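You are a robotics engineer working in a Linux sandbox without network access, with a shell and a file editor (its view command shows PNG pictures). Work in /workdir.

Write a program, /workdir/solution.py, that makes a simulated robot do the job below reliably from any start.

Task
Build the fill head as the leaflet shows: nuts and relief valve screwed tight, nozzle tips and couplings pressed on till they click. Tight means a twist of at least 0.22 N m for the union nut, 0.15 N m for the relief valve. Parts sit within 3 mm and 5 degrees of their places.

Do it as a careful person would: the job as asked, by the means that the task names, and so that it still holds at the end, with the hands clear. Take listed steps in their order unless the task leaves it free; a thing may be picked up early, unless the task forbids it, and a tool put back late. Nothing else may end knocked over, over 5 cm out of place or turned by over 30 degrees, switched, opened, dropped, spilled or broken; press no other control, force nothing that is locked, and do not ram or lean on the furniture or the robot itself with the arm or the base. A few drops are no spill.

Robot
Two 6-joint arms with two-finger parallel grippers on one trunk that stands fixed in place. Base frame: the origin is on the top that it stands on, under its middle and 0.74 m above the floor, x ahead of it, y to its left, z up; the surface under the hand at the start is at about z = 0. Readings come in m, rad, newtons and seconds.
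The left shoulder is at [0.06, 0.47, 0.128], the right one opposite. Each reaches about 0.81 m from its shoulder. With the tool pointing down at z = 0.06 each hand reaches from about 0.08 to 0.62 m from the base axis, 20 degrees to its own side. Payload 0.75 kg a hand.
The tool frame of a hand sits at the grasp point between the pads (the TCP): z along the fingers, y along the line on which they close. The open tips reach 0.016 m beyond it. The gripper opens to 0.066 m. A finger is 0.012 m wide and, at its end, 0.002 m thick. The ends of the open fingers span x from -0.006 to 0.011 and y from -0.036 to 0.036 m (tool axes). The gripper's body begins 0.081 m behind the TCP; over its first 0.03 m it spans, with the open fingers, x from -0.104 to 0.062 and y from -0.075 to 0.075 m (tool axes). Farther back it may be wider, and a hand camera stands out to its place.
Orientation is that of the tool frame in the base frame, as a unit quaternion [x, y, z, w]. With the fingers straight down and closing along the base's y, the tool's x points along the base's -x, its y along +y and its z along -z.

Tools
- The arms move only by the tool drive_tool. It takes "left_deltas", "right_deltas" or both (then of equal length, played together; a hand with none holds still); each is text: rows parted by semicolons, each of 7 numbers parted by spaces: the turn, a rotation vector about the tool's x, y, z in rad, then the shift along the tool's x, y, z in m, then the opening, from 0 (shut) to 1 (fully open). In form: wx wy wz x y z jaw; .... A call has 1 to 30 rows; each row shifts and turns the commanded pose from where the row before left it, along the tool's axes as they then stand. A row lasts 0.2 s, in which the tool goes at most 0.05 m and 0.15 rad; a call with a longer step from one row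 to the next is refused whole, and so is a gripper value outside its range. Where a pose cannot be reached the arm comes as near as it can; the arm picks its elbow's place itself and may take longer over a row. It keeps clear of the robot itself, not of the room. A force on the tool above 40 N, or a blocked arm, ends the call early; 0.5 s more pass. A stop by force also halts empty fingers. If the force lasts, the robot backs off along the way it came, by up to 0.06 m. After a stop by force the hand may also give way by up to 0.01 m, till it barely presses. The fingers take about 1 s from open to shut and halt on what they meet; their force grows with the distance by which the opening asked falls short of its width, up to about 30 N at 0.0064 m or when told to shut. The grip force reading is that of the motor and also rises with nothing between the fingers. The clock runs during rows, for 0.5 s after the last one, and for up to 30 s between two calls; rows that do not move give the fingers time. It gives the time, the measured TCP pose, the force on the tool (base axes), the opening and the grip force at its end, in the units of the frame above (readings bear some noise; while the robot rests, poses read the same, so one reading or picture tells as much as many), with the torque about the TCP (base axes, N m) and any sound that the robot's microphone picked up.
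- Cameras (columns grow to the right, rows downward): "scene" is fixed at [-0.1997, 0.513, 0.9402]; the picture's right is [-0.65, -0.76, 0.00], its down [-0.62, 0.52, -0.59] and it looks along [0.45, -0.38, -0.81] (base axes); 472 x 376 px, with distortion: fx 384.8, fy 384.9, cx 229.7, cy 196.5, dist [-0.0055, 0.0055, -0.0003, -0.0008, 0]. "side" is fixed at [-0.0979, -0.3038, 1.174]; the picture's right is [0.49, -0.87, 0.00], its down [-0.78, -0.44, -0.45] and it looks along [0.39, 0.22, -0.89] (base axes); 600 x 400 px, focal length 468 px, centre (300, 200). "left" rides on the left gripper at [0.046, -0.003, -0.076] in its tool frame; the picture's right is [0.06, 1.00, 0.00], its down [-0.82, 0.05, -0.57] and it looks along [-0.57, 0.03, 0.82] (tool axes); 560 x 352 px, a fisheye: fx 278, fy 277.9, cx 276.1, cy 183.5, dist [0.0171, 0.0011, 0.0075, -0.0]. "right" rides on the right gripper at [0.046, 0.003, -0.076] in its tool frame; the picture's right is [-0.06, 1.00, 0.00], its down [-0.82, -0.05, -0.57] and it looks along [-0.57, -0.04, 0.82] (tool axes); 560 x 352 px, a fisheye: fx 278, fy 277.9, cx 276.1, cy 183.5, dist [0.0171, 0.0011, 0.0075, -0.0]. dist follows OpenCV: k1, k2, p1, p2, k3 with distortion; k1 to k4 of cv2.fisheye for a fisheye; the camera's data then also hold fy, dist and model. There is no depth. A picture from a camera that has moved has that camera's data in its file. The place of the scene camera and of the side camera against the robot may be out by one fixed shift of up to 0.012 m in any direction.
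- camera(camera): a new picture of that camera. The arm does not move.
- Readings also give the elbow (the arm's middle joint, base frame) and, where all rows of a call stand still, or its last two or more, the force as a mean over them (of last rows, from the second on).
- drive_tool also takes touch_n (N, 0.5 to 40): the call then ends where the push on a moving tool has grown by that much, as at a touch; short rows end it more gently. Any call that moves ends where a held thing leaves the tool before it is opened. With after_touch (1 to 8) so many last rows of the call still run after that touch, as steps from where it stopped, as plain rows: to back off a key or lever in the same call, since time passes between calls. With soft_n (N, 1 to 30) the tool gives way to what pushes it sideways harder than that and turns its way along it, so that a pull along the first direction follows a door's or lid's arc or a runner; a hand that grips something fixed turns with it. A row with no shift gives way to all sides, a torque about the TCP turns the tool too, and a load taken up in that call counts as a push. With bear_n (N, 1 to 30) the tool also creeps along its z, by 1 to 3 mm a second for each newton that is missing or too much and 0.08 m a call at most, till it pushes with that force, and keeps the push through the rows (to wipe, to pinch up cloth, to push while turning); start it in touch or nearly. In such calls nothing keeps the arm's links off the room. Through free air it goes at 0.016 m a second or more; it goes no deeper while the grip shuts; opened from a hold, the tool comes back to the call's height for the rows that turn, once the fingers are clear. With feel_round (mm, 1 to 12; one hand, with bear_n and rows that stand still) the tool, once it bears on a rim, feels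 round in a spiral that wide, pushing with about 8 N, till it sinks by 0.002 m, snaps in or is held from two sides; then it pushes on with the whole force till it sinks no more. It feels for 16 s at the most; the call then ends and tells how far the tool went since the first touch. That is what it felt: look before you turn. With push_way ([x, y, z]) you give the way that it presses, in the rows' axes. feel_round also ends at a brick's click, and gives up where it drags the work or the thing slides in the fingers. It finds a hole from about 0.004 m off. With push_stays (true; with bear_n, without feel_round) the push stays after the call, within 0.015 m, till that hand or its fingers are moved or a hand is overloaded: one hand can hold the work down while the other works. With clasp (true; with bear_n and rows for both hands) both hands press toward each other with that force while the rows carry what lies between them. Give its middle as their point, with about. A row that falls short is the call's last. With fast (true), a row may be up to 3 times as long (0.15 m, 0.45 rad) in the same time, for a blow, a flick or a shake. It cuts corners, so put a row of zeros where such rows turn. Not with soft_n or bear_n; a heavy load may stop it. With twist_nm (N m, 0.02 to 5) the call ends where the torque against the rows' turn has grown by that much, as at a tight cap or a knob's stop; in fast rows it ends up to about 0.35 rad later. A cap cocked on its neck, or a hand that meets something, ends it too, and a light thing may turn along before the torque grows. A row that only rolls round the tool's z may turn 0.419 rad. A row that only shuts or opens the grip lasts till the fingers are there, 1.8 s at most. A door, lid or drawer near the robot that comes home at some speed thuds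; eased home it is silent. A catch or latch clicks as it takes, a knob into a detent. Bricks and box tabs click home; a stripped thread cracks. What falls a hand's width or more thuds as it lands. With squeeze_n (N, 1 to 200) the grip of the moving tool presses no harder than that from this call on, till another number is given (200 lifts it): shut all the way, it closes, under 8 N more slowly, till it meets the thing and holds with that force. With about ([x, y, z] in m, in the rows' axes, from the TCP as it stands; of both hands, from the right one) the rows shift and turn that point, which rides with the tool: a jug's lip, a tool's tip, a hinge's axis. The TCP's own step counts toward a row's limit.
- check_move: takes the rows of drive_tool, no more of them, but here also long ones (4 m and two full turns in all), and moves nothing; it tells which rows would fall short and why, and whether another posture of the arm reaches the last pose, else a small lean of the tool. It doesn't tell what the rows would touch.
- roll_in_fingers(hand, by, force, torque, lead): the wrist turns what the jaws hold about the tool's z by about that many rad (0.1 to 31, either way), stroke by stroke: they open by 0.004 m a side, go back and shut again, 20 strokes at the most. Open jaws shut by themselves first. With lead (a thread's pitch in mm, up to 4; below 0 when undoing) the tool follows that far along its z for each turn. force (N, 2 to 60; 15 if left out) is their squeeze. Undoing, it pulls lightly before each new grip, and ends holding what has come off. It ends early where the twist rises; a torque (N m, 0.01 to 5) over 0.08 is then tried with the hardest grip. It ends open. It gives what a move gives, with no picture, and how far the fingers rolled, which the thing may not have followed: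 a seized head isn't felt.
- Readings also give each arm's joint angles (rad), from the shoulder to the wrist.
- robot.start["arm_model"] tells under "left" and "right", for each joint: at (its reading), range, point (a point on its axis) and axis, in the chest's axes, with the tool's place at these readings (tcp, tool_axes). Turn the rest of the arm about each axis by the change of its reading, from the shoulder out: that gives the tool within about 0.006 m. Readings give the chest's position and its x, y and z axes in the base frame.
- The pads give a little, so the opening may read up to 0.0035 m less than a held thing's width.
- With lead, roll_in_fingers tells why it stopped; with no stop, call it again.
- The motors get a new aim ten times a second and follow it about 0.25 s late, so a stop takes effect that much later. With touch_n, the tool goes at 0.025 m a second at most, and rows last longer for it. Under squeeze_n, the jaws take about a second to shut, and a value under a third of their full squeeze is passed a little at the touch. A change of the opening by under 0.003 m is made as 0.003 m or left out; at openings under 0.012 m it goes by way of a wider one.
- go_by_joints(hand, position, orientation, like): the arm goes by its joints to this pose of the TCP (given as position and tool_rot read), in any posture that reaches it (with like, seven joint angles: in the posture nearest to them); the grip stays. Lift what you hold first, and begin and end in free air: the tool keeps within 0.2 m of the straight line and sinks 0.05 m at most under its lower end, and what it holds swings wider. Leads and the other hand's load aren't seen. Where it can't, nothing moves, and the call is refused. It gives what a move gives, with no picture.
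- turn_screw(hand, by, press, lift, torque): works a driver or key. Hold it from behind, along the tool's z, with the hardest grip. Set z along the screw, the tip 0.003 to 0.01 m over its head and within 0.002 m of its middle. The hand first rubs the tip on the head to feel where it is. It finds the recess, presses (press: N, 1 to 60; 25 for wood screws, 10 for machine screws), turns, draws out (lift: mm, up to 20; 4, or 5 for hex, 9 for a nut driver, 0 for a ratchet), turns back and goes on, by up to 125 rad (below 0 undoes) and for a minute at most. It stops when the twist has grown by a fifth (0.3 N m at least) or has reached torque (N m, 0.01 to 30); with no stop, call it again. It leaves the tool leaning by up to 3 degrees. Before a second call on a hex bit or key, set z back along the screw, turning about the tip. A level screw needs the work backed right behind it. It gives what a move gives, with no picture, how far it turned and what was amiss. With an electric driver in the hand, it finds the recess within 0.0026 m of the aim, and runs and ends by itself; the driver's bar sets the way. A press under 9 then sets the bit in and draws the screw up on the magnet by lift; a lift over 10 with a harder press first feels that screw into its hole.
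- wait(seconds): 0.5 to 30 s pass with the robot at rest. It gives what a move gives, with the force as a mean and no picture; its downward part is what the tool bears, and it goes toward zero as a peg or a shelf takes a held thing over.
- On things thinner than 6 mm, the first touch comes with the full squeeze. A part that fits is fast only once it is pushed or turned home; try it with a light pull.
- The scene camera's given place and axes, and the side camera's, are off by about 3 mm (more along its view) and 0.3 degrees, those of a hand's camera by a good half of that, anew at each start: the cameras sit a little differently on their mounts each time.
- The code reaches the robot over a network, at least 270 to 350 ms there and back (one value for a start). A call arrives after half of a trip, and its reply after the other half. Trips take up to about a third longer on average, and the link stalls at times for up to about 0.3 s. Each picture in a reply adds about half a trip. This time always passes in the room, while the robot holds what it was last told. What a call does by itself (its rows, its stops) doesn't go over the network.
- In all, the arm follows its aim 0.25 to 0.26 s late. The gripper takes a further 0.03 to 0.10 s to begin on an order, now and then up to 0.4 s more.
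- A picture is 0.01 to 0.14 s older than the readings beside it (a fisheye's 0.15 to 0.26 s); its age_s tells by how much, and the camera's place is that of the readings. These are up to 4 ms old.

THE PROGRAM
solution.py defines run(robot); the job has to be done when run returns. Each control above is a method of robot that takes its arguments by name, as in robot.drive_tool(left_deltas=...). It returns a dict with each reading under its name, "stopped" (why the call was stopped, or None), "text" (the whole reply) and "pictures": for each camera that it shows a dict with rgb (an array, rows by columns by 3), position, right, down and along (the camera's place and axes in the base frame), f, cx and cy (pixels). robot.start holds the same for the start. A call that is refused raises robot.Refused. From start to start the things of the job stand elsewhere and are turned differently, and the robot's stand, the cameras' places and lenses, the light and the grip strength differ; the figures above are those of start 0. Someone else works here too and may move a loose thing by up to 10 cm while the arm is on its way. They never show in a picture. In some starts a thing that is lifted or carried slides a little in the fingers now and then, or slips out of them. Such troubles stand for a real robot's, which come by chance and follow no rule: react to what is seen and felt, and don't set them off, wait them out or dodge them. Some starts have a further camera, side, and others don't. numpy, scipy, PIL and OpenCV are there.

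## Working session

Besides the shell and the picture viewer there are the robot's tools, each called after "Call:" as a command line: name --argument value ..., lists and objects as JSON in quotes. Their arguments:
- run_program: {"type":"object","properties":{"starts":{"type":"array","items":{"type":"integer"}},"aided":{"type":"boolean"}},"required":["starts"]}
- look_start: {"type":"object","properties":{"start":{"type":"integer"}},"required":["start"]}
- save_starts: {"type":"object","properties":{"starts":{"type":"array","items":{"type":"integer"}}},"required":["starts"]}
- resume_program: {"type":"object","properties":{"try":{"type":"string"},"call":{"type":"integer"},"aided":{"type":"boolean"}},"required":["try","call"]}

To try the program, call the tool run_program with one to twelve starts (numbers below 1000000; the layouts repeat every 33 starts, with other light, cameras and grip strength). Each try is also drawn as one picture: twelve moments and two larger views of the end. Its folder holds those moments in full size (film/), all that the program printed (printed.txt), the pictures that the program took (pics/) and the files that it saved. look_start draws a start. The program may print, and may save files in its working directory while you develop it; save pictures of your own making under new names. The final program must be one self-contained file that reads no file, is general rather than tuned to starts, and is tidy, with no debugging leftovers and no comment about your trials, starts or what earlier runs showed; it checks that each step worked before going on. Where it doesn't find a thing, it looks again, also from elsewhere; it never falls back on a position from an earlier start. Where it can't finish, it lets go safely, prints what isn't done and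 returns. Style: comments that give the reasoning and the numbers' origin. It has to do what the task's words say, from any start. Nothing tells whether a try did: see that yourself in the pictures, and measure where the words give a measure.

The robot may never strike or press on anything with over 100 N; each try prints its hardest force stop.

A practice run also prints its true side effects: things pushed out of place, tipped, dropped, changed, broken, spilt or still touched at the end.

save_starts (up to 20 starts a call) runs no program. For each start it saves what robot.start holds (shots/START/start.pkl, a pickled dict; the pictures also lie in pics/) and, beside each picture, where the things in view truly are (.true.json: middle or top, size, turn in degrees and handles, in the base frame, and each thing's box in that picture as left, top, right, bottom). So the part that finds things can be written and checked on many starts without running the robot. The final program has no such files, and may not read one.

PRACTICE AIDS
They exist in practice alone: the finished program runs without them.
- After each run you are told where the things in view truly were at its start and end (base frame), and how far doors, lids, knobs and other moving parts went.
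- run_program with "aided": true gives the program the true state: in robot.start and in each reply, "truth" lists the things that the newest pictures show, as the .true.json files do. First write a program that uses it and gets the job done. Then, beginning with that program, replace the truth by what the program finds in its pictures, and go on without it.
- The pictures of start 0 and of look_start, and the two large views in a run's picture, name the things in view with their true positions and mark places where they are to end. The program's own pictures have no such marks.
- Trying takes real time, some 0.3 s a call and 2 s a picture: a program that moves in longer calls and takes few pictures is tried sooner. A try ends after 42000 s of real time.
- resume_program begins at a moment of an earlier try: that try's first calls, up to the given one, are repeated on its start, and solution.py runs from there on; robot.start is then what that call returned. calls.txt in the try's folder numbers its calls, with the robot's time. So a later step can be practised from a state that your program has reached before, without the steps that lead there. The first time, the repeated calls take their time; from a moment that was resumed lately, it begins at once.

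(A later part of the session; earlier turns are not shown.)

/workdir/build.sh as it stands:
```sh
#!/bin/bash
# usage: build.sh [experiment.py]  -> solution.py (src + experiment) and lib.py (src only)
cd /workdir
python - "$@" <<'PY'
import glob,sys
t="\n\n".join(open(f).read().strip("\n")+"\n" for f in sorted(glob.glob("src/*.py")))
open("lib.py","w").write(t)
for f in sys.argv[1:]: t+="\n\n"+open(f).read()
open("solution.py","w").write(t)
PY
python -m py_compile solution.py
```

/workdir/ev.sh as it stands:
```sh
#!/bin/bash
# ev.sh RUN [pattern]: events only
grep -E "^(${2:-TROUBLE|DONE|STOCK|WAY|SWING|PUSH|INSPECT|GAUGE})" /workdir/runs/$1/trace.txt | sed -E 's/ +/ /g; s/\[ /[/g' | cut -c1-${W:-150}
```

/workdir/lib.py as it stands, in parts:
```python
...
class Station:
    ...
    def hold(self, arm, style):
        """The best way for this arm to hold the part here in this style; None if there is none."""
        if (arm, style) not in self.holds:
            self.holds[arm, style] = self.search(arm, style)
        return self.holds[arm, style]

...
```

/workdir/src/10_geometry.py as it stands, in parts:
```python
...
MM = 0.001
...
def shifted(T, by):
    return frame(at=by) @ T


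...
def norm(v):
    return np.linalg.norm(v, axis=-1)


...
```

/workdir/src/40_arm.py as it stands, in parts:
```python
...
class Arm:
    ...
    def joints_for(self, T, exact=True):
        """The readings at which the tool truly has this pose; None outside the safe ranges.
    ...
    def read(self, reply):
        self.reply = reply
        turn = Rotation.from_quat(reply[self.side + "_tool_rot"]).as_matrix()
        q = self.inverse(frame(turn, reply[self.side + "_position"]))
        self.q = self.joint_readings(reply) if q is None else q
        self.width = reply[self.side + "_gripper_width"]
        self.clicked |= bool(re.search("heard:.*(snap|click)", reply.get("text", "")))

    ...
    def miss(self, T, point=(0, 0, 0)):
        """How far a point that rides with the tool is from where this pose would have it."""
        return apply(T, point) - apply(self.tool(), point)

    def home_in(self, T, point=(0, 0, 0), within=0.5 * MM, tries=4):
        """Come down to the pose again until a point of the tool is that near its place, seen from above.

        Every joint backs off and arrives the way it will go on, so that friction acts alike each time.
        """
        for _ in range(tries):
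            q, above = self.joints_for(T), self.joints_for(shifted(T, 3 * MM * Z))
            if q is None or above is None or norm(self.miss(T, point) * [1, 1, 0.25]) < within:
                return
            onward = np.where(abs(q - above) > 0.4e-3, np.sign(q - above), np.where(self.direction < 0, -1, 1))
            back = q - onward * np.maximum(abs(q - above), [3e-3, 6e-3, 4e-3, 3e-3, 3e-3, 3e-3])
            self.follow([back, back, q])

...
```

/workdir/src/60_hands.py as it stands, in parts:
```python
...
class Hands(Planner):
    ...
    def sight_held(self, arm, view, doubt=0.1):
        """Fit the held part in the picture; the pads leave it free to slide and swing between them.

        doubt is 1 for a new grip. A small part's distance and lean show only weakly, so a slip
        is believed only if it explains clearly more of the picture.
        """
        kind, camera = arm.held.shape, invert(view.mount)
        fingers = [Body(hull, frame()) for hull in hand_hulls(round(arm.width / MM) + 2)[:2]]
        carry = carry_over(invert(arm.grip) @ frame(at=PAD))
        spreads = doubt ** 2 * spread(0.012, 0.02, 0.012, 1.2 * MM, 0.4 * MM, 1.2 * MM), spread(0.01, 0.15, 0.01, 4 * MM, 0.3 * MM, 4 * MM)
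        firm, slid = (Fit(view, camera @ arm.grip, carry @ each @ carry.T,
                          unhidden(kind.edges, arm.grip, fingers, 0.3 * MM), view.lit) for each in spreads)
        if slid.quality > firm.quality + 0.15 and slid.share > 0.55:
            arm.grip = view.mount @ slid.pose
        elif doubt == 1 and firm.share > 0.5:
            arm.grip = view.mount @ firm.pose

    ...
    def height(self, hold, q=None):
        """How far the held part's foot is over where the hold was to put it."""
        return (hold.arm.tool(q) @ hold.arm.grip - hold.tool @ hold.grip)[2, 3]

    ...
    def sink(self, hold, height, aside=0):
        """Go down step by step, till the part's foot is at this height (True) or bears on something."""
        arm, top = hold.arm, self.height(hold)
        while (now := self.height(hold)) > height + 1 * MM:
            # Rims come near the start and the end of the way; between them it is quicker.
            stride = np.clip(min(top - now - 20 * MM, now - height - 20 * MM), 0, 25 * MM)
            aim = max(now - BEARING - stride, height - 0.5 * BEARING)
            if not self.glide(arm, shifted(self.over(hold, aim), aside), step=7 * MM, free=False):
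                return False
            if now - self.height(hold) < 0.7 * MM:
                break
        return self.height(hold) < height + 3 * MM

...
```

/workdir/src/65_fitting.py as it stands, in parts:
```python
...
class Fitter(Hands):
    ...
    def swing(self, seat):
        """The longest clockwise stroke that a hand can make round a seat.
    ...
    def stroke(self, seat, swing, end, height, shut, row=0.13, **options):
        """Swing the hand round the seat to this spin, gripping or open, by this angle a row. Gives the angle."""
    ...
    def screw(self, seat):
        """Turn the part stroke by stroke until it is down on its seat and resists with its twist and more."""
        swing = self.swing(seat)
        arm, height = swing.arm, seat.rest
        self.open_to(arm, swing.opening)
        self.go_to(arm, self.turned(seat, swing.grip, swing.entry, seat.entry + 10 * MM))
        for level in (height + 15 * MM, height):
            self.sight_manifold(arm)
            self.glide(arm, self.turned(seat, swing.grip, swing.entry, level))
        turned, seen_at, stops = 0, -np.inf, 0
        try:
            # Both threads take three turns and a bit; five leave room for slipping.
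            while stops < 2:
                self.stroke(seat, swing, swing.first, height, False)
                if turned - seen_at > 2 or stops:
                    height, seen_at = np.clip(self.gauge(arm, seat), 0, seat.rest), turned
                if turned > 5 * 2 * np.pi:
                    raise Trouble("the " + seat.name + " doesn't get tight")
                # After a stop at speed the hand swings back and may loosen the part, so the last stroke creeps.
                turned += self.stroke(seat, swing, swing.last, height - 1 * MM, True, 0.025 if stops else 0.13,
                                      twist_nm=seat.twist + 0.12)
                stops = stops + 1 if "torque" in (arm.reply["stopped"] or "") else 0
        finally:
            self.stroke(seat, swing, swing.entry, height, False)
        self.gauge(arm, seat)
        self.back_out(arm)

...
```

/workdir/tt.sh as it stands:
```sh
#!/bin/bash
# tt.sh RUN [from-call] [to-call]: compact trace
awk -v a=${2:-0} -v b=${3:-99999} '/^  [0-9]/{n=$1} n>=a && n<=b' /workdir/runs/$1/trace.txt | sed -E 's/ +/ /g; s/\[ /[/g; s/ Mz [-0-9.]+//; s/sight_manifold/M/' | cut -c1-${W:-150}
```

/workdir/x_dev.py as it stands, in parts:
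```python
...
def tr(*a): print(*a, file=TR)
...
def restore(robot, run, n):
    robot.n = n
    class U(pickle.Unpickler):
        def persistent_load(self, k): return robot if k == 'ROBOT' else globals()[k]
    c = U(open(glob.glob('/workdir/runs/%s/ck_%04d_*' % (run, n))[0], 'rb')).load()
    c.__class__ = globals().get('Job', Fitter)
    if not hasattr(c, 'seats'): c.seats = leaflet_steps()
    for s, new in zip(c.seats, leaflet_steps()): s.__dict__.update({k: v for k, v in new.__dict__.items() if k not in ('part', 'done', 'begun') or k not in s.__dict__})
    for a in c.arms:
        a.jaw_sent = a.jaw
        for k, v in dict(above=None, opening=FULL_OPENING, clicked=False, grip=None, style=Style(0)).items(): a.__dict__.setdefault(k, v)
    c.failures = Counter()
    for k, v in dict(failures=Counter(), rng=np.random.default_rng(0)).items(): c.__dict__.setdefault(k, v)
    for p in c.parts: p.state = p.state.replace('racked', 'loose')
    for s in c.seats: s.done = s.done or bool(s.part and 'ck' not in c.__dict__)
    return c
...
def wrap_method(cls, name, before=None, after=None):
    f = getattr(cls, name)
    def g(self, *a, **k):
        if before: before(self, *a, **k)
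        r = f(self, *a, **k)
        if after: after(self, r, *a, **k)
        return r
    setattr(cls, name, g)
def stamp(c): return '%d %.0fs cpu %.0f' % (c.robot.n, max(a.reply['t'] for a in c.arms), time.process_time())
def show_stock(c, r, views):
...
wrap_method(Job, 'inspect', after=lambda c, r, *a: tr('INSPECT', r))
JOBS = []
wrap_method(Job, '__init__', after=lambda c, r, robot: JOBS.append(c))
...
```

```bash
cd /workdir && python - <<'E'
import re
def sub(f,a,b):
    t=open(f).read(); assert t.count(a)==1,(f,a,t.count(a)); open(f,'w').write(t.replace(a,b))
sub('src/40_arm.py','''    def home_in(self, T, point=(0, 0, 0), within=0.5 * MM, tries=4):''','''    def home_in(self, T, point=(0, 0, 0), within=0.5 * MM):''')
sub('src/40_arm.py','''        Every joint backs off and arrives the way it will go on, so that friction acts alike each time.
        """
        for _ in range(tries):
            q, above = self.joints_for(T), self.joints_for(shifted(T, 3 * MM * Z))
            if q is None or above is None or norm(self.miss(T, point) * [1, 1, 0.25]) < within:
''','''        Every joint backs off and arrives the way it will go on, so that friction acts alike each time.
        Arrivals still scatter, so a little more is allowed with each try.
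        """
        for allowed in within + 0.1 * MM * np.arange(9):
            q, above = self.joints_for(T), self.joints_for(shifted(T, 3 * MM * Z))
            if q is None or above is None or norm(self.miss(T, point) * [1, 1, 0.25]) < allowed:
''')
sub('src/40_arm.py','''        self.width = reply[self.side + "_gripper_width"]
''','''        self.width, self.thrust = reply[self.side + "_gripper_width"], reply[self.side + "_force"][2]
''')
sub('src/60_hands.py','''        arm, top = hold.arm, self.height(hold)
''','''        arm, top, free = hold.arm, self.height(hold), max(hold.arm.thrust, 3)
''')
sub('src/60_hands.py','''            if now - self.height(hold) < 0.7 * MM:
''','''            # Pushed hard against a rim, a part would creep on by sliding between the pads.
            if now - self.height(hold) < (2.5 if arm.thrust > free + 11 else 0.7) * MM:
''')
sub('src/60_hands.py','slid.share > 0.55:','slid.share > 0.4:')
sub('src/65_fitting.py','''                turned += self.stroke(seat, swing, swing.last, height - 1 * MM, True, 0.025 if stops else 0.13,
                                      twist_nm=seat.twist + 0.12)
                stops = stops + 1 if "torque" in (arm.reply["stopped"] or "") else 0
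''','''                angle = self.stroke(seat, swing, swing.last, height - 1 * MM, True, 0.025 if stops else 0.13,
                                    twist_nm=seat.twist + 0.12)
                # A tight part stops that stroke at once: the pads and the wrist give by about 0.2 rad.
                turned, resisted = turned + angle, "torque" in (arm.reply["stopped"] or "")
                stops = resisted * (1 + stops * (angle < 0.4))
''')
sub('x_dev.py','''def stamp(c): return '%d %.0fs cpu %.0f' % (c.robot.n, max(a.reply['t'] for a in c.arms), time.process_time())''','''import resource
def stamp(c): return '%d %.0fs cpu %.0f mem %d' % (c.robot.n, max(a.reply['t'] for a in c.arms), time.process_time(), resource.getrusage(resource.RUSAGE_SELF).ru_maxrss / 1024)''')
sub('x_dev.py','''JOBS = []''','''wrap_method(Job, 'sink', after=lambda c, r, hold, h, *a: tr('SINK', hold.arm.held.shape.name, r, '%.1f of %.1f F%.0f' % (c.height(hold) * 1e3, h * 1e3, hold.arm.thrust)))
JOBS = []''')
sub('x_dev.py','dict(above=None,','dict(thrust=0, above=None,')
E
./build.sh x_dev.py && rm -rf runs/*/pics && free -m
```

```text
               total        used        free      shared  buff/cache   available
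Mem:            3984         353        3573          13         286        3631
Swap:              0           0           0
```

Call:
run_program --starts '[3,4,5,6,7,8]'

```text
start 3: the program ran to its end; ended at 2096 s after 952 calls; force stops 3, the hardest at 40 N; side effects: none; picture: runs/039_start3/film.png
truly, at the start (base frame, m): fill tube middle [0.271, 0.404, 0.066], turned -55.0 degrees; can bell middle [0.334, -0.272, 0.015], turned 2.0 degrees; fill tube middle [0.297, 0.367, 0.066], turned -55.0 degrees; can bell middle [0.46, -0.369, 0.015], turned -5.0 degrees; fill tube middle [0.322, 0.329, 0.066], turned -55.0 degrees; can bell middle [0.41, -0.04, 0.015], turned 29.0 degrees; fill tube middle [0.348, 0.292, 0.066], turned -55.0 degrees; can bell middle [0.578, -0.209, 0.015], turned 25.0 degrees; union nut middle [0.129, 0.009, 0.009], turned 180.0 degrees; nozzle tip middle [0.131, -0.138, 0.009], turned -81.0 degrees; union nut middle [0.435, 0.228, 0.009], turned -121.0 degrees; nozzle tip middle [0.192, -0.126, 0.009], turned 73.0 degrees; union nut middle [0.403, 0.037, 0.009], turned -120.0 degrees; nozzle tip middle [0.538, -0.322, 0.009], turned 169.0 degrees; union nut middle [0.444, 0.373, 0.009], turned 77.0 degrees; nozzle tip middle [0.463, -0.431, 0.009], turned 34.0 degrees
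truly, at the end (base frame, m): fill tube middle [0.332, 0.125, 0.102], turned -88.0 degrees; can bell middle [0.332, -0.014, 0.081], turned 72.0 degrees; fill tube middle [0.332, 0.055, 0.102], turned -68.0 degrees; can bell middle [0.332, 0.125, 0.081], turned 90.0 degrees; fill tube middle [0.332, -0.015, 0.102], turned -84.0 degrees; can bell middle [0.332, -0.085, 0.081], turned 58.0 degrees; fill tube middle [0.332, -0.085, 0.102], turned 140.0 degrees; can bell middle [0.332, 0.056, 0.081], turned 16.0 degrees; union nut middle [0.332, -0.015, 0.057], turned -114.0 degrees; nozzle tip middle [0.331, -0.015, 0.163], turned 95.0 degrees; union nut middle [0.332, 0.055, 0.057], turned -106.0 degrees; nozzle tip middle [0.332, -0.085, 0.16], turned 8.0 degrees; union nut middle [0.332, -0.085, 0.057], turned -8.0 degrees; nozzle tip middle [0.538, -0.322, 0.009], turned 169.0 degrees; union nut middle [0.332, 0.125, 0.057], turned 9.0 degrees; nozzle tip middle [0.463, -0.431, 0.009], turned 34.0 degrees
nozzle tip 3: out of the right arm's reach
nozzle tip 3: out of the right arm's reach
nozzle tip 3: out of the right arm's reach
nozzle tip 3: out of the right arm's reach
nozzle tip 3: out of the right arm's reach
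nozzle tip 3: out of the right arm's reach
nozzle tip 3: out of the right arm's reach
nozzle tip 3: out of the right arm's reach
Not done: nozzle tip 3, nozzle tip 2, nozzle tip 1, grey coupling on GAS, black coupling on BEER

start 4: the program ran to its end; ended at 2937 s after 1330 calls; force stops 1, the hardest at 42 N; side effects: none; picture: runs/039_start4/film.png
truly, at the start (base frame, m): fill tube middle [0.335, 0.479, 0.066], turned -70.0 degrees; can bell middle [0.353, 0.124, 0.015], turned -21.0 degrees; fill tube middle [0.351, 0.436, 0.066], turned -70.0 degrees; can bell middle [0.483, -0.402, 0.015], turned 0.0 degrees; fill tube middle [0.367, 0.394, 0.066], turned -70.0 degrees; can bell middle [0.376, -0.11, 0.015], turned -7.0 degrees; fill tube middle [0.382, 0.352, 0.066], turned -70.0 degrees; can bell middle [0.371, -0.332, 0.015], turned -16.0 degrees; union nut middle [0.387, 0.263, 0.009], turned -100.0 degrees; nozzle tip middle [0.244, -0.174, 0.009], turned 147.0 degrees; union nut middle [0.233, 0.319, 0.009], turned -7.0 degrees; nozzle tip middle [0.08, -0.008, 0.009], turned 79.0 degrees; union nut middle [0.096, 0.153, 0.009], turned -26.0 degrees; nozzle tip middle [0.461, -0.154, 0.009], turned -65.0 degrees; union nut middle [0.221, 0.485, 0.009], turned -42.0 degrees; nozzle tip middle [0.343, -0.179, 0.009], turned -48.0 degrees
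truly, at the end (base frame, m): fill tube middle [0.282, 0.175, 0.102], turned -130.0 degrees; can bell middle [0.281, 0.034, 0.081], turned -61.0 degrees; fill tube middle [0.282, 0.105, 0.102], turned -149.0 degrees; can bell middle [0.282, 0.175, 0.081], turned 96.0 degrees; fill tube middle [0.282, 0.035, 0.102], turned -144.0 degrees; can bell middle [0.282, -0.034, 0.081], turned 12.0 degrees; fill tube middle [0.282, -0.035, 0.102], turned -85.0 degrees; can bell middle [0.282, 0.105, 0.081], turned 44.0 degrees; union nut middle [0.282, 0.035, 0.057], turned 11.0 degrees; nozzle tip middle [0.282, -0.035, 0.16], turned -14.0 degrees; union nut middle [0.282, 0.105, 0.057], turned -49.0 degrees; nozzle tip middle [0.282, 0.175, 0.16], turned 12.0 degrees; union nut middle [0.282, -0.035, 0.057], turned -42.0 degrees; nozzle tip middle [0.282, 0.105, 0.16], turned -59.0 degrees; union nut middle [0.282, 0.175, 0.057], turned 117.0 degrees; nozzle tip middle [0.281, 0.035, 0.161], turned 126.0 degrees
union nut 4: the union nut has slipped out of the fingers
The fill head is complete.

start 5: the program ran to its end; ended at 3134 s after 1497 calls; force stops 0; side effects: none; picture: runs/039_start5/film.png
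truly, at the start (base frame, m): fill tube middle [0.338, 0.396, 0.066], turned -75.0 degrees; can bell middle [0.362, -0.198, 0.015], turned -163.0 degrees; fill tube middle [0.349, 0.352, 0.066], turned -75.0 degrees; can bell middle [0.091, -0.32, 0.015], turned -3.0 degrees; fill tube middle [0.361, 0.308, 0.066], turned -75.0 degrees; can bell middle [0.539, -0.239, 0.015], turned 24.0 degrees; fill tube middle [0.372, 0.265, 0.066], turned -75.0 degrees; can bell middle [0.498, -0.34, 0.015], turned 176.0 degrees; union nut middle [0.456, 0.246, 0.009], turned -154.0 degrees; nozzle tip middle [0.252, -0.235, 0.009], turned -162.0 degrees; union nut middle [0.186, 0.015, 0.009], turned -135.0 degrees; nozzle tip middle [0.437, -0.265, 0.009], turned -174.0 degrees; union nut middle [0.167, 0.367, 0.009], turned -142.0 degrees; nozzle tip middle [0.473, -0.189, 0.009], turned -33.0 degrees; union nut middle [0.159, 0.092, 0.009], turned -31.0 degrees; nozzle tip middle [0.305, -0.386, 0.009], turned 90.0 degrees
truly, at the end (base frame, m): fill tube middle [0.332, 0.125, 0.102], turned -113.0 degrees; can bell middle [0.331, -0.085, 0.081], turned -158.0 degrees; fill tube middle [0.332, 0.055, 0.102], turned -92.0 degrees; can bell middle [0.332, 0.125, 0.081], turned 10.0 degrees; fill tube middle [0.332, -0.015, 0.102], turned -86.0 degrees; can bell middle [0.332, -0.014, 0.081], turned -6.0 degrees; fill tube middle [0.332, -0.085, 0.102], turned -143.0 degrees; can bell middle [0.332, 0.055, 0.081], turned 127.0 degrees; union nut middle [0.332, 0.055, 0.057], turned -159.0 degrees; nozzle tip middle [0.332, -0.085, 0.16], turned 143.0 degrees; union nut middle [0.332, -0.085, 0.057], turned -138.0 degrees; nozzle tip middle [0.332, 0.055, 0.16], turned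 -70.0 degrees; union nut middle [0.332, 0.125, 0.057], turned -93.0 degrees; nozzle tip middle [0.332, -0.015, 0.16], turned 22.0 degrees; union nut middle [0.332, -0.015, 0.057], turned -104.0 degrees; nozzle tip middle [0.332, 0.125, 0.16], turned 0.0 degrees
black coupling on BEER: the coupling is not where it was
The fill head is complete.

start 6: the program ran to its end; ended at 3951 s after 1785 calls; force stops 1, the hardest at 41 N; side effects: none; picture: runs/039_start6/film.png
truly, at the start (base frame, m): fill tube middle [0.413, 0.211, 0.066], turned -79.0 degrees; can bell middle [0.28, -0.424, 0.015], turned 63.0 degrees; fill tube middle [0.422, 0.167, 0.066], turned -79.0 degrees; can bell middle [0.156, -0.172, 0.015], turned 17.0 degrees; fill tube middle [0.431, 0.123, 0.066], turned -79.0 degrees; can bell middle [0.394, -0.147, 0.015], turned 77.0 degrees; fill tube middle [0.44, 0.079, 0.066], turned -79.0 degrees; can bell middle [0.474, -0.355, 0.015], turned 64.0 degrees; union nut middle [0.143, -0.058, 0.009], turned -140.0 degrees; nozzle tip middle [0.213, -0.516, 0.009], turned -101.0 degrees; union nut middle [0.478, -0.009, 0.009], turned -5.0 degrees; nozzle tip middle [0.341, -0.544, 0.009], turned 171.0 degrees; union nut middle [0.203, 0.22, 0.009], turned 0.0 degrees; nozzle tip middle [0.41, -0.424, 0.009], turned -32.0 degrees; union nut middle [0.241, 0.12, 0.009], turned -3.0 degrees; nozzle tip middle [0.477, -0.534, 0.009], turned -87.0 degrees
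truly, at the end (base frame, m): fill tube middle [0.332, 0.025, 0.102], turned -99.0 degrees; can bell middle [0.332, 0.025, 0.081], turned 142.0 degrees; fill tube middle [0.332, -0.045, 0.102], turned -151.0 degrees; can bell middle [0.333, -0.115, 0.081], turned 5.0 degrees; fill tube middle [0.332, -0.115, 0.102], turned -143.0 degrees; can bell middle [0.332, -0.184, 0.081], turned 124.0 degrees; fill tube middle [0.332, -0.185, 0.102], turned -88.0 degrees; can bell middle [0.331, -0.045, 0.081], turned 98.0 degrees; union nut middle [0.332, -0.185, 0.057], turned -52.0 degrees; nozzle tip middle [0.332, -0.115, 0.16], turned 23.0 degrees; union nut middle [0.332, -0.115, 0.057], turned 94.0 degrees; nozzle tip middle [0.332, -0.045, 0.16], turned -16.0 degrees; union nut middle [0.332, 0.025, 0.057], turned -168.0 degrees; nozzle tip middle [0.332, -0.185, 0.16], turned -18.0 degrees; union nut middle [0.332, -0.045, 0.057], turned 99.0 degrees; nozzle tip middle [0.332, 0.026, 0.16], turned 94.0 degrees
union nut 4: the union nut is not where it was
union nut 1: the union nut has slipped out of the fingers
can bell 1: out of the right arm's reach
nozzle tip 3: the right arm would meet the robot's own body
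nozzle tip 3: the right arm would meet the robot's own body
nozzle tip 3: the right arm would meet the robot's own body
nozzle tip 1: the nozzle tip 1 is stuck above its seat
The fill head is complete.

start 7: the program ran to its end; ended at 3216 s after 1513 calls; force stops 1, the hardest at 40 N; side effects: none; picture: runs/039_start7/film.png
truly, at the start (base frame, m): fill tube middle [0.358, 0.405, 0.066], turned -85.0 degrees; can bell middle [0.394, -0.007, 0.015], turned 73.0 degrees; fill tube middle [0.362, 0.36, 0.066], turned -85.0 degrees; can bell middle [0.181, -0.143, 0.015], turned 108.0 degrees; fill tube middle [0.365, 0.315, 0.066], turned -85.0 degrees; can bell middle [0.336, -0.531, 0.015], turned 156.0 degrees; fill tube middle [0.369, 0.27, 0.066], turned -85.0 degrees; can bell middle [0.524, -0.309, 0.015], turned -117.0 degrees; union nut middle [0.18, 0.252, 0.009], turned -23.0 degrees; nozzle tip middle [0.395, -0.339, 0.009], turned 102.0 degrees; union nut middle [0.484, 0.358, 0.009], turned -28.0 degrees; nozzle tip middle [0.179, -0.226, 0.009], turned 134.0 degrees; union nut middle [0.466, 0.178, 0.009], turned -152.0 degrees; nozzle tip middle [0.471, -0.2, 0.009], turned 73.0 degrees; union nut middle [0.398, 0.101, 0.009], turned -165.0 degrees; nozzle tip middle [0.166, -0.047, 0.009], turned -61.0 degrees
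truly, at the end (base frame, m): fill tube middle [0.332, 0.125, 0.102], turned -131.0 degrees; can bell middle [0.331, -0.086, 0.081], turned 159.0 degrees; fill tube middle [0.332, 0.055, 0.102], turned -141.0 degrees; can bell middle [0.331, -0.014, 0.081], turned 96.0 degrees; fill tube middle [0.332, -0.015, 0.102], turned -143.0 degrees; can bell middle [0.332, 0.126, 0.081], turned -90.0 degrees; fill tube middle [0.332, -0.085, 0.102], turned -145.0 degrees; can bell middle [0.332, 0.054, 0.081], turned -144.0 degrees; union nut middle [0.332, 0.055, 0.057], turned 162.0 degrees; nozzle tip middle [0.332, 0.125, 0.16], turned 9.0 degrees; union nut middle [0.332, 0.125, 0.057], turned -109.0 degrees; nozzle tip middle [0.332, 0.055, 0.16], turned -86.0 degrees; union nut middle [0.332, -0.015, 0.057], turned -98.0 degrees; nozzle tip middle [0.332, -0.085, 0.16], turned -4.0 degrees; union nut middle [0.332, -0.085, 0.057], turned -32.0 degrees; nozzle tip middle [0.331, -0.015, 0.16], turned 10.0 degrees
grey coupling on GAS: the grey coupling on GAS doesn't go on
The fill head is complete.

start 8: the program ran to its end; ended at 3112 s after 1312 calls; force stops 0; side effects: none; picture: runs/039_start8/film.png
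truly, at the start (base frame, m): fill tube middle [0.31, 0.411, 0.066], turned -95.0 degrees; can bell middle [0.523, -0.429, 0.015], turned 24.0 degrees; fill tube middle [0.306, 0.367, 0.066], turned -95.0 degrees; can bell middle [0.328, -0.242, 0.015], turned 70.0 degrees; fill tube middle [0.303, 0.322, 0.066], turned -95.0 degrees; can bell middle [0.403, 0.085, 0.015], turned 47.0 degrees; fill tube middle [0.299, 0.277, 0.066], turned -95.0 degrees; can bell middle [0.202, -0.353, 0.015], turned -95.0 degrees; union nut middle [0.453, 0.171, 0.009], turned 126.0 degrees; nozzle tip middle [0.124, -0.178, 0.009], turned -116.0 degrees; union nut middle [0.382, 0.23, 0.009], turned -164.0 degrees; nozzle tip middle [0.469, -0.189, 0.009], turned 176.0 degrees; union nut middle [0.16, 0.235, 0.009], turned -58.0 degrees; nozzle tip middle [0.434, -0.108, 0.009], turned -42.0 degrees; union nut middle [0.213, 0.412, 0.009], turned 168.0 degrees; nozzle tip middle [0.304, -0.427, 0.009], turned -40.0 degrees
truly, at the end (base frame, m): 
relief valve: the relief valve is not where it was
union nut 2: the union nut has slipped out of the fingers
union nut 1: there is no union nut that a hand can bring
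union nut 1: there is no union nut that a hand can bring
union nut 1: there is no union nut that a hand can bring
union nut 1: there is no union nut that a hand can bring
union nut 1: there is no union nut that a hand can bring
union nut 1: there is no union nut that a hand can bring
union nut 1: there is no union nut that a hand can bring
union nut 1: there is no union nut that a hand can bring
Not done: union nut 1, can bell 4, can bell 3, can bell 2, can bell 1, nozzle tip 4, nozzle tip 3, nozzle tip 2, nozzle tip 1, grey coupling on GAS, black coupling on BEER
```

```bash
cd /workdir; for s in 3 4 5 6 7 8; do echo "== $s"; ./ev.sh 039_start$s "TROUBLE|INSPECT|SINK.*False" | uniq -c | cut -c1-160; ./ev.sh 039_start$s DONE | tail -1; grep -h "force" runs/039_start$s/trace.txt | sed -E 's/ +/ /g' | cut -c1-170; done
```

```text
== 3
      1 TROUBLE out of the right arm's reach < go_to press step assemble run
      1 INSPECT True
      1 TROUBLE out of the right arm's reach < go_to press step assemble run
      1 INSPECT True
      1 TROUBLE out of the right arm's reach < go_to press step assemble run
      1 INSPECT True
      1 TROUBLE out of the right arm's reach < go_to press step assemble run
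      1 INSPECT True
      1 TROUBLE out of the right arm's reach < go_to press step assemble run
      1 INSPECT True
      1 TROUBLE out of the right arm's reach < go_to press step assemble run
      1 INSPECT True
      1 TROUBLE out of the right arm's reach < go_to press step assemble run
      1 INSPECT True
      1 TROUBLE out of the right arm's reach < go_to press step assemble run
DONE nozzle tip 4 862 1952s cpu 62 mem 266
 142 356s l [289 16 93] off [0. 0. 0.] w32.5 g0 F [0 1 0] Mz 0.05 stops so far: 1, the hardest at 40 N stopped in row 1 (left hand): the force on the tool passed its limi
 500 1163s l [345 53 75] off [0. 0. 0.] w32.8 g33 F [ 26 -22 7] Mz -0.09 stops so far: 2, the hardest at 40 N stopped in row 6 (left hand): the force on the tool passed i
 511 1188s l [347 52 78] off [0. 0. 0.] w32.5 g33 F [ 28 -26 8] Mz -0.07 stops so far: 3, the hardest at 40 N stopped in row 6 (left hand): the force on the tool passed i
== 4
      1 TROUBLE the union nut has slipped out of the fingers < check_load send follow glide take
      1 SINK can bell False 81.8 of 0.0 F2
      1 SINK nozzle tip False 12.2 of 7.0 F6
      1 SINK nozzle tip False 10.7 of 7.0 F6
      1 SINK nozzle tip False 11.2 of 7.0 F8
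      1 SINK nozzle tip False 2.5 of -1.0 F20
DONE black coupling on BEER 1329 2931s cpu 128 mem 271
 1326 2926s l [223 143 62] off [0. 0. 0.] w23.5 g33 F [ 0 -1 1] Mz 0.01 heard: snap stops so far: 1, the hardest at 42 N stopped in row 2 (left hand): the force on the to
== 5
      1 SINK fill tube False 9.8 of 0.0 F4
      1 SINK fill tube False 9.9 of 0.0 F5
      1 SINK fill tube False 9.2 of 0.0 F6
      1 SINK fill tube False 9.3 of 0.0 F5
      1 SINK fill tube False 9.3 of 0.0 F2
      1 SINK fill tube False 9.9 of 0.0 F7
      1 SINK can bell False 79.4 of 0.0 F4
      1 SINK can bell False 79.6 of 0.0 F4
      1 SINK can bell False 81.7 of 0.0 F7
      1 SINK can bell False 82.0 of 0.0 F8
      1 SINK can bell False 81.8 of 0.0 F7
      1 SINK can bell False 90.6 of 0.0 F7
      1 SINK can bell False 81.5 of 0.0 F7
      1 SINK can bell False 82.0 of 0.0 F7
      1 SINK can bell False 90.6 of 0.0 F9
      1 SINK coupling False 14.9 of 6.0 F17
      1 SINK coupling False 16.8 of 6.0 F17
      1 TROUBLE the coupling is not where it was < sight_loose lay_down put_down bring step
DONE black coupling on BEER 1495 3126s cpu 123 mem 275
== 6
      1 TROUBLE the union nut is not where it was < sight_loose take bring step assemble
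      1 TROUBLE the union nut has slipped out of the fingers < check_load send follow travel go_to
      1 SINK union nut False 97.9 of 0.0 F1
      1 SINK union nut False 87.7 of 0.0 F0
      1 SINK union nut False 90.2 of 0.0 F2
      1 TROUBLE out of the right arm's reach < glide sink insert fit bring
      1 TROUBLE the right arm would meet the robot's own body < send follow home_in take bring
      2 TROUBLE the right arm would meet the robot's own body < send follow travel go_to take
      1 INSPECT True
      1 TROUBLE the nozzle tip 1 is stuck above its seat < step assemble run run <module>
      1 INSPECT True
      1 SINK coupling False 6.4 of -1.0 F23
      1 SINK coupling False 18.2 of 6.0 F17
      1 SINK coupling False 20.3 of 6.0 F17
      1 SINK coupling False 17.6 of 6.0 F17
      1 SINK coupling False 18.5 of 6.0 F19
      1 SINK coupling False 18.0 of 6.0 F17
DONE black coupling on BEER 1783 3943s cpu 199 mem 367
 1548 3480s l [331 29 185] off [0. 0. 0.] w13.6 g13 F [-1 -1 4] Mz 0.02 stops so far: 1, the hardest at 41 N stopped in row 2 (left hand): the force on the tool passed it
== 7
      1 SINK can bell False 82.1 of 0.0 F8
      1 SINK can bell False 81.5 of 0.0 F8
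      1 SINK can bell False 79.9 of 0.0 F4
      1 SINK can bell False 82.3 of 0.0 F8
      1 SINK can bell False 82.0 of 0.0 F8
      1 SINK can bell False 80.8 of 0.0 F6
      1 SINK nozzle tip False 10.6 of 7.0 F5
      1 SINK coupling False 15.2 of 6.0 F20
      1 SINK coupling False 15.4 of 6.0 F20
      1 SINK coupling False 14.2 of 6.0 F17
      1 SINK coupling False 16.2 of 6.0 F17
      1 SINK coupling False 16.5 of 6.0 F18
      1 SINK coupling False 15.2 of 6.0 F18
      1 SINK coupling False 15.9 of 6.0 F15
      1 TROUBLE the grey coupling on GAS doesn't go on < insert fit bring step assemble
      1 SINK coupling False 13.3 of 6.0 F15
DONE black coupling on BEER 1511 3207s cpu 114 mem 284
 1428 3039s r [273 -49 62] off [0. 0. 0.] w23.4 g33 F [1 5 2] Mz 0.00 stops so far: 1, the hardest at 40 N stopped in row 2 (right hand): the force on the tool passed its
== 8
      1 TROUBLE the relief valve is not where it was < sight_loose take bring step assemble
      1 SINK fill tube False 10.4 of 0.0 F4
      1 TROUBLE the union nut has slipped out of the fingers < check_load send follow travel go_to
      1 SINK union nut False 3.4 of 0.0 F8
      8 TROUBLE there is no union nut that a hand can bring < next_leg bring step assemble run
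DONE union nut 2 794 1844s cpu 66 mem 276
```

```bash
cd /workdir
./tt.sh 039_start3 884 925 | cut -c1-130; echo; ./tt.sh 039_start3 138 144; ./tt.sh 039_start3 496 513
```

```text
 884 1996s r [181 -141 26] off [0.2 -0.2 0.6] w27.7 g0 F [1 1 4] stops so far: 3, the hardest at 40 N
 885 1997s r [180 -140 21] off [0.1 0.4 -0.1] w27.7 g0 F [1 1 5] stops so far: 3, the hardest at 40 N
 886 1999s r [180 -140 21] off [-0.1 0.2 -0.5] w16.6 g33 F [1 -1 6] stops so far: 3, the hardest at 40 N
 887 2002s r [179 -141 60] off [-1.6 -0.5 -1.6] w16.6 g33 F [-1 0 -7] stops so far: 3, the hardest at 40 N
 v182 held n63 q0.84/0.84 pad [0.3 0.3 1.6] lean 1.5 
 889 2005s r [343 -15 193] off [1.4 -0.3 -2.4] w16.6 g33 F [8 16 4] stops so far: 3, the hardest at 40 N
 890 2006s r [343 -15 186] off [1.6 -0.2 0.5] w16.6 g33 F [9 14 5] stops so far: 3, the hardest at 40 N
 v183 M n68 sh0.93 q0.87 d [0.9 -0.3 0.1] ax [-0.1 -0. -0. ]
 v183 held n51 q0.70/0.71 
 892 2009s r [340 -14 184] off [-1.7 0.9 -1.3] w16.6 g33 F [9 14 3] stops so far: 3, the hardest at 40 N
 893 2011s r [342 -15 186] off [0.8 -0.4 0.5] w16.6 g33 F [8 14 4] stops so far: 3, the hardest at 40 N
 894 2012s r [340 -15 185] off [-1.3 -0.2 -0.3] w16.6 g32 F [8 15 4] stops so far: 3, the hardest at 40 N
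 895 2014s r [340 -15 187] off [-1.2 -0.1 2. ] w16.6 g32 F [4 9 2] stops so far: 3, the hardest at 40 N
 896 2016s r [342 -14 184] off [0.7 1.2 -0.8] w16.6 g34 F [9 15 4] stops so far: 3, the hardest at 40 N
 897 2017s r [342 -15 184] off [-0.1 -0.5 -0.9] w16.6 g33 F [8 15 3] stops so far: 3, the hardest at 40 N
 v184 M n70 sh0.96 q0.87 d [0. -0. -0.1] ax [0. -0. -0.]
 v184 held n49 q0.70/0.71 
 899 2019s r [342 -15 188] off [0.1 0. 2.9] w16.6 g33 F [4 8 2] stops so far: 3, the hardest at 40 N
 900 2021s r [343 -15 187] off [1.2 -0.1 1.4] w16.6 g33 F [6 12 5] stops so far: 3, the hardest at 40 N
 901 2023s r [342 -15 182] off [0.7 -0.2 -2.7] w16.6 g32 F [9 15 3] stops so far: 3, the hardest at 40 N
 902 2024s r [342 -15 184] off [0. 0.2 -0.8] w16.6 g33 F [8 14 5] stops so far: 3, the hardest at 40 N
 903 2026s r [341 -16 178] off [-0.8 -0.7 1.4] w16.6 g33 F [7 13 6] stops so far: 3, the hardest at 40 N
 904 2027s r [341 -15 178] off [-0.6 -0.5 4.9] w16.6 g33 F [7 11 7] stops so far: 3, the hardest at 40 N
SINK nozzle tip True 8.1 of 7.0 F7
 905 2028s r [340 -16 175] off [-1.3 -1.2 -1.6] w16.6 g32 F [-2 -3 6] stops so far: 3, the hardest at 40 N
 906 2030s r [340 -16 175] off [-1.3 -1.2 0.5] w16.6 g33 F [5 10 14] stops so far: 3, the hardest at 40 N
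 907 2031s r [340 -16 174] off [-1.5 -1.5 0.1] w16.6 g33 F [6 14 23] stops so far: 3, the hardest at 40 N
 908 2032s r [340 -16 174] off [-1.6 -1.5 1. ] w16.6 g33 F [5 12 23] stops so far: 3, the hardest at 40 N
 909 2033s r [340 -17 173] off [-1.8 -1.8 0.5] w16.6 g33 F [4 10 24] stops so far: 3, the hardest at 40 N
 910 2034s r [340 -17 173] off [-1.6 -1.8 0.8] w16.6 g33 F [9 16 30] stops so far: 3, the hardest at 40 N
 911 2036s r [339 -18 171] off [-2.2 -2.7 -1.2] w16.6 g33 F [5 11 26] stops so far: 3, the hardest at 40 N
 912 2037s r [338 -20 167] off [-3.1 -4.7 -3.1] w15.8 g33 F [5 12 26] stops so far: 3, the hardest at 40 N
 913 2038s r [337 -22 159] off [-4.8 -7.6 -6.4] w15.8 g33 F [6 11 28] stops so far: 3, the hardest at 40 N
 914 2040s r [337 -22 157] off [-4.7 -7. -2.3] w15.3 g33 F [-11 -15 8] stops so far: 3, the hardest at 40 N
PUSH clicked False
 915 2041s r [340 -17 158] off [-2. -1.7 -1.7] w27.3 g0 F [-5 -7 2] stops so far: 3, the hardest at 40 N
 916 2043s r [339 -17 194] off [-0.7 -0.1 -1.4] w27.3 g0 F [-7 -11 -5] stops so far: 3, the hardest at 40 N
TROUBLE out of the right arm's reach < go_to press step assemble run
=== checkpoint 916 trouble
 917 2045s r [341 -15 211] off [-0.8 -0.8 1.5] w27.3 g0 F [-9 -13 -8] stops so far: 3, the hardest at 40 N
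 v185 M n66 sh0.99 q0.92 d [-0.1 -0.1 0.1] ax [0. -0. -0.]
 919 2047s r [342 -14 178] off [0.5 0.1 -0.3] w27.3 g0 F [8 13 3] stops so far: 3, the hardest at 40 N
 v186 M n62 sh1.00 q0.89 d [0.1 0.1 0.2] ax [-0. -0. -0.]
 v186 gauge n67 sh1.00 q0.97 d [-0.2 -0.3 -2.9] ax [-1.5 -2.6 -0.1]
GAUGE nozzle tip 3 [-0.2 -0.3 4.1] ax [-1.5 -2.6]
 921 2050s r [343 -14 210] off [0.5 -0.4 0.8] w27.3 g0 F [-9 -14 -7] stops so far: 3, the hardest at 40 N
INSPECT True
TROUBLE out of the right arm's reach < go_to press step assemble run
=== checkpoint 921 trouble
 922 2051s r [343 -14 210] off [1.6 0.3 1.1] w27.3 g0 F [9 14 6] stops so far: 3, the hardest at 40 N
 v187 M n64 sh1.00 q0.93 d [0.5 -0.6 0.1] ax [-0.1 0.1 -0. ]
 924 2054s r [342 -15 177] off [0.5 -0.8 -1.1] w27.3 g0 F [9 14 5] stops so far: 3, the hardest at 40 N
 v188 M n58 sh0.97 q0.88 d [0.1 0.5 0.2] ax [-0. -0.1 -0. ]
 v188 gauge n66 sh1.00 q0.96 d [-0.2 -0.2 -0.1] ax [-1.3 -2.5 -0.1]
GAUGE nozzle tip 3 [-0.2 -0.2 4.1] ax [-1.3 -2.5]

 138 343s l [291 18 95] off [0.8 -1.2 13.2] w34.4 g0 F [-2 5 -1] 
 v57 M n79 sh0.91 q0.87 d [-0.1 -0. -0. ] ax [-0. 0. -0.]
 v57 gauge n55 sh0.89 q0.71 d [-0. -1.3 -1.7] ax [0.4 -0.2 -0. ]
GAUGE relief valve [-0. -1.3 2.5] ax [0.4 -0.2]
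 141 355s l [291 18 92] off [1.2 -1. 13.7] w10.7 g33 F [-1 4 27] 
 142 356s l [289 16 93] off [0. 0. 0.] w32.5 g0 F [0 1 0] stops so far: 1, the hardest at 40 N stopped in row 1 (left hand): the force on the tool pas
 v58 M n58 sh0.89 q0.86 d [2.9 1.5 -0.1] ax [-0.4 -0.2 -0. ]
 v58 gauge n51 sh0.82 q0.73 d [0.5 -0.3 -1.1] ax [-0.1 -0.1 -0. ]
GAUGE relief valve [0.5 -0.3 1.4] ax [-0.1 -0.1]
 144 359s l [289 16 93] off [-0.4 -3. 15.4] w10.7 g32 F [-7 7 12] stops so far: 1, the hardest at 40 N
 496 1153s l [346 52 80] off [0.4 -3.2 5.9] w32.3 g33 F [9 -9 9] stops so far: 1, the hardest at 40 N
 497 1155s l [343 58 73] off [-2.2 1.3 -2.4] w42.4 g0 F [0 -1 -4] stops so far: 1, the hardest at 40 N
 498 1158s l [345 50 76] off [0.1 -4.6 1.1] w33.4 g33 F [6 -8 3] stops so far: 1, the hardest at 40 N
 499 1160s l [337 52 72] off [-7.5 -4.6 -3.1] w42.8 g2 F [0 -5 -5] stops so far: 1, the hardest at 40 N
 500 1163s l [345 53 75] off [0. 0. 0.] w32.8 g33 F [26 -22 7] stops so far: 2, the hardest at 40 N stopped in row 6 (left hand): the force on the too
 501 1166s l [336 51 75] off [-8.4 -5.9 -0.4] w42.4 g2 F [-1 -7 -6] stops so far: 2, the hardest at 40 N
 502 1168s l [344 53 75] off [-0.9 -1.8 0.4] w32.5 g33 F [-1 -4 4] stops so far: 2, the hardest at 40 N
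 503 1170s l [347 59 74] off [2.3 2.5 -1.1] w42.4 g0 F [0 -2 -4] stops so far: 2, the hardest at 40 N
 504 1174s l [352 52 79] off [6.8 -2.7 4.8] w32.3 g33 F [19 -18 9] stops so far: 2, the hardest at 40 N
 505 1176s l [344 56 77] off [-0.3 -0.6 1.4] w42.4 g0 F [1 -2 -4] stops so far: 2, the hardest at 40 N
 v118 M n52 sh0.31 q0.27 d [0.5 0.2 -0.4] ax [-0.1 -0. -0. ]
 v118 gauge n30 sh0.71 q0.61 d [2.9 -2.7 2.9] ax [-0.4 0.4 -0. ]
GAUGE union nut 2 [2.9 -2.7 8.9] ax [-0.4 0.4]
 507 1178s l [348 54 78] off [2.3 -1.3 3.1] w32.3 g33 F [6 -6 7] stops so far: 2, the hardest at 40 N
 508 1181s l [346 60 75] off [1.8 3.1 -0.1] w42.4 g0 F [0 -1 -4] stops so far: 2, the hardest at 40 N
 509 1183s l [348 53 76] off [2.9 -1.8 2. ] w33.4 g33 F [4 -4 5] stops so far: 2, the hardest at 40 N
 510 1186s l [344 56 74] off [-0.9 -0.6 -1.8] w42.2 g0 F [0 -1 -4] stops so far: 2, the hardest at 40 N
 511 1188s l [347 52 78] off [0. 0. 0.] w32.5 g33 F [28 -26 8] stops so far: 3, the hardest at 40 N stopped in row 6 (left hand): the force on the too
 512 1191s l [337 54 72] off [-7.3 -2.3 -3.5] w42.6 g1 F [1 -3 -5] stops so far: 3, the hardest at 40 N
 513 1194s l [343 52 74] off [-2.5 -3. -0.9] w33.4 g33 F [-10 5 0] stops so far: 3, the hardest at 40 N
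```

```bash
cd /workdir && sed -i 's/s\/sight_manifold\/M\/'"'"'/s\/sight_manifold\/M\/; s\/stops so far: [0-9]+, the hardest at [0-9]+ N\/\/'"'"'/' tt.sh && cat tt.sh | tail -1; ./tt.sh 039_start3 112 160 | cut -c1-110
```

```text
awk -v a=${2:-0} -v b=${3:-99999} '/^  [0-9]/{n=$1} n>=a && n<=b' /workdir/runs/$1/trace.txt | sed -E 's/ +/ /g; s/\[ /[/g; s/ Mz [-0-9.]+//; s/sight_manifold/M/; s/stops so far: [0-9]+, the hardest at [0-9]+ N//' | cut -c1-${W:-150}
 114 265s r [283 21 98] off [-0.3 0.2 -1.1] w24.8 g33 F [-1 -15 0] 
 115 267s r [283 21 90] off [-0.3 -0.3 0.7] w24.8 g33 F [0 3 2] 
 v51 M n87 sh0.72 q0.62 d [-1. 0.1 1.6] ax [-0. -0. -0.]
 v51 held n54 q0.71/0.73 
 117 269s r [284 21 82] off [0.8 0.3 2. ] w24.8 g32 F [1 2 4] 
 118 270s r [285 21 77] off [1.8 0.3 1.6] w24.8 g34 F [2 5 2] 
SINK relief valve True -0.6 of 0.0 F2
 119 271s r [285 22 74] off [1. 0.5 -0.7] w35.7 g0 F [1 4 3] 
 v52 M n97 sh0.69 q0.57 d [0.1 -0.3 -0. ] ax [-0.2 0.1 -0. ]
 v52 gauge n55 sh0.89 q0.72 d [1.8 0.2 -0.1] ax [0.8 -0.1 -0. ]
GAUGE relief valve [1.8 0.2 3.8] ax [0.8 -0.1]
 121 274s r [285 22 98] off [0.4 0.7 -1.4] w35.7 g0 F [0 -2 -6] 
SWING left lean 0 [462. 138. 300.]
 122 280s r [301 -601 271] off [0.8 -1.1 0.9] w35.7 g0 F [7 -2 4] 
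 123 286s l [289 20 98] off [-0.8 0.7 -0.5] w34.0 g0 F [0 -1 3] 
 v53 M n97 sh0.96 q0.86 d [0.2 -0.2 0. ] ax [0.1 -0.1 -0. ]
 125 288s l [288 20 94] off [-1.5 0.7 -2.8] w34.0 g0 F [-3 5 0] 
 v54 M n90 sh0.93 q0.84 d [-0.1 -0.1 0.5] ax [0.1 0. -0. ]
 127 290s l [289 18 83] off [-1. -1.6 1.6] w34.0 g0 F [0 -2 4] 
 128 295s l [289 20 77] off [-0.9 0.4 -4.3] w34.0 g0 F [2 -4 3] 
 v55 M n77 sh0.91 q0.84 d [-0.1 1.5 -0.3] ax [-0.1 -0.1 -0. ]
 v55 gauge n49 sh0.72 q0.63 d [0.2 -1.4 1.1] ax [-0.1 -0. -0. ]
GAUGE relief valve [0.2 -1.4 4.8] ax [-0.1 -0. ]
 131 310s l [289 19 76] off [-0.5 0.1 -5. ] w24.6 g33 F [1 -1 -17] 
 133 321s l [292 17 92] off [2.3 -2.3 9.7] w34.4 g0 F [6 -10 1] 
 v56 M n79 sh0.90 q0.86 d [0.1 -0.2 -0.1] ax [-0.1 0. -0. ]
 v56 gauge n54 sh0.79 q0.65 d [0.5 -1.7 -0.7] ax [-0.4 0.1 -0. ]
GAUGE relief valve [0.5 -1.7 4.1] ax [-0.4 0.1]
 136 332s l [291 18 90] off [1.1 -1.3 9.6] w24.6 g33 F [0 -2 -1] 
 138 343s l [291 18 95] off [0.8 -1.2 13.2] w34.4 g0 F [-2 5 -1] 
 v57 M n79 sh0.91 q0.87 d [-0.1 -0. -0. ] ax [-0. 0. -0.]
 v57 gauge n55 sh0.89 q0.71 d [-0. -1.3 -1.7] ax [0.4 -0.2 -0. ]
GAUGE relief valve [-0. -1.3 2.5] ax [0.4 -0.2]
 141 355s l [291 18 92] off [1.2 -1. 13.7] w10.7 g33 F [-1 4 27] 
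 142 356s l [289 16 93] off [0. 0. 0.] w32.5 g0 F [0 1 0]  stopped in row 1 (left hand): the force on the tool
 v58 M n58 sh0.89 q0.86 d [2.9 1.5 -0.1] ax [-0.4 -0.2 -0. ]
 v58 gauge n51 sh0.82 q0.73 d [0.5 -0.3 -1.1] ax [-0.1 -0.1 -0. ]
GAUGE relief valve [0.5 -0.3 1.4] ax [-0.1 -0.1]
 144 359s l [289 16 93] off [-0.4 -3. 15.4] w10.7 g32 F [-7 7 12] 
 146 370s l [293 21 77] off [3.1 1.3 -1.2] w33.8 g0 F [0 2 1] 
 147 376s l [290 18 77] off [0. 0. 0.] w24.8 g33 F [1 -1 1]  stopped in row 19 (left hand): the torque grew by
 148 380s l [291 19 83] off [1.2 -0.7 3.8] w33.6 g0 F [1 0 -4] 
 v59 M n78 sh0.94 q0.85 d [-0.1 0.7 -0.5] ax [-0. -0.1 -0. ]
 v59 gauge n58 sh0.87 q0.68 d [0.2 -2.1 -0.7] ax [0. 0.7 -0. ]
GAUGE relief valve [0.2 -2.1 0.7] ax [0. 0.7]
 156 429s l [297 22 73] off [0. 0. 0.] w23.1 g33 F [4 -5 5]  stopped in row 4 (left hand): the torque grew by 
 158 438s l [289 17 86] off [-0.9 -2.4 7.6] w34.2 g0 F [2 -3 -1] 
 v60 M n78 sh0.91 q0.86 d [-0. 0.4 0.2] ax [-0.1 -0. -0. ]
 v60 gauge n57 sh0.85 q0.71 d [0.2 -1.8 0. ] ax [-0. 0.6 -0. ]
GAUGE relief valve [0.2 -1.8 0.7] ax [-0. 0.6]
 160 444s l [290 18 85] off [0. 0. 0.] w24.8 g33 F [4 -5 4]  stopped in row 14 (left hand): the torque grew by
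```

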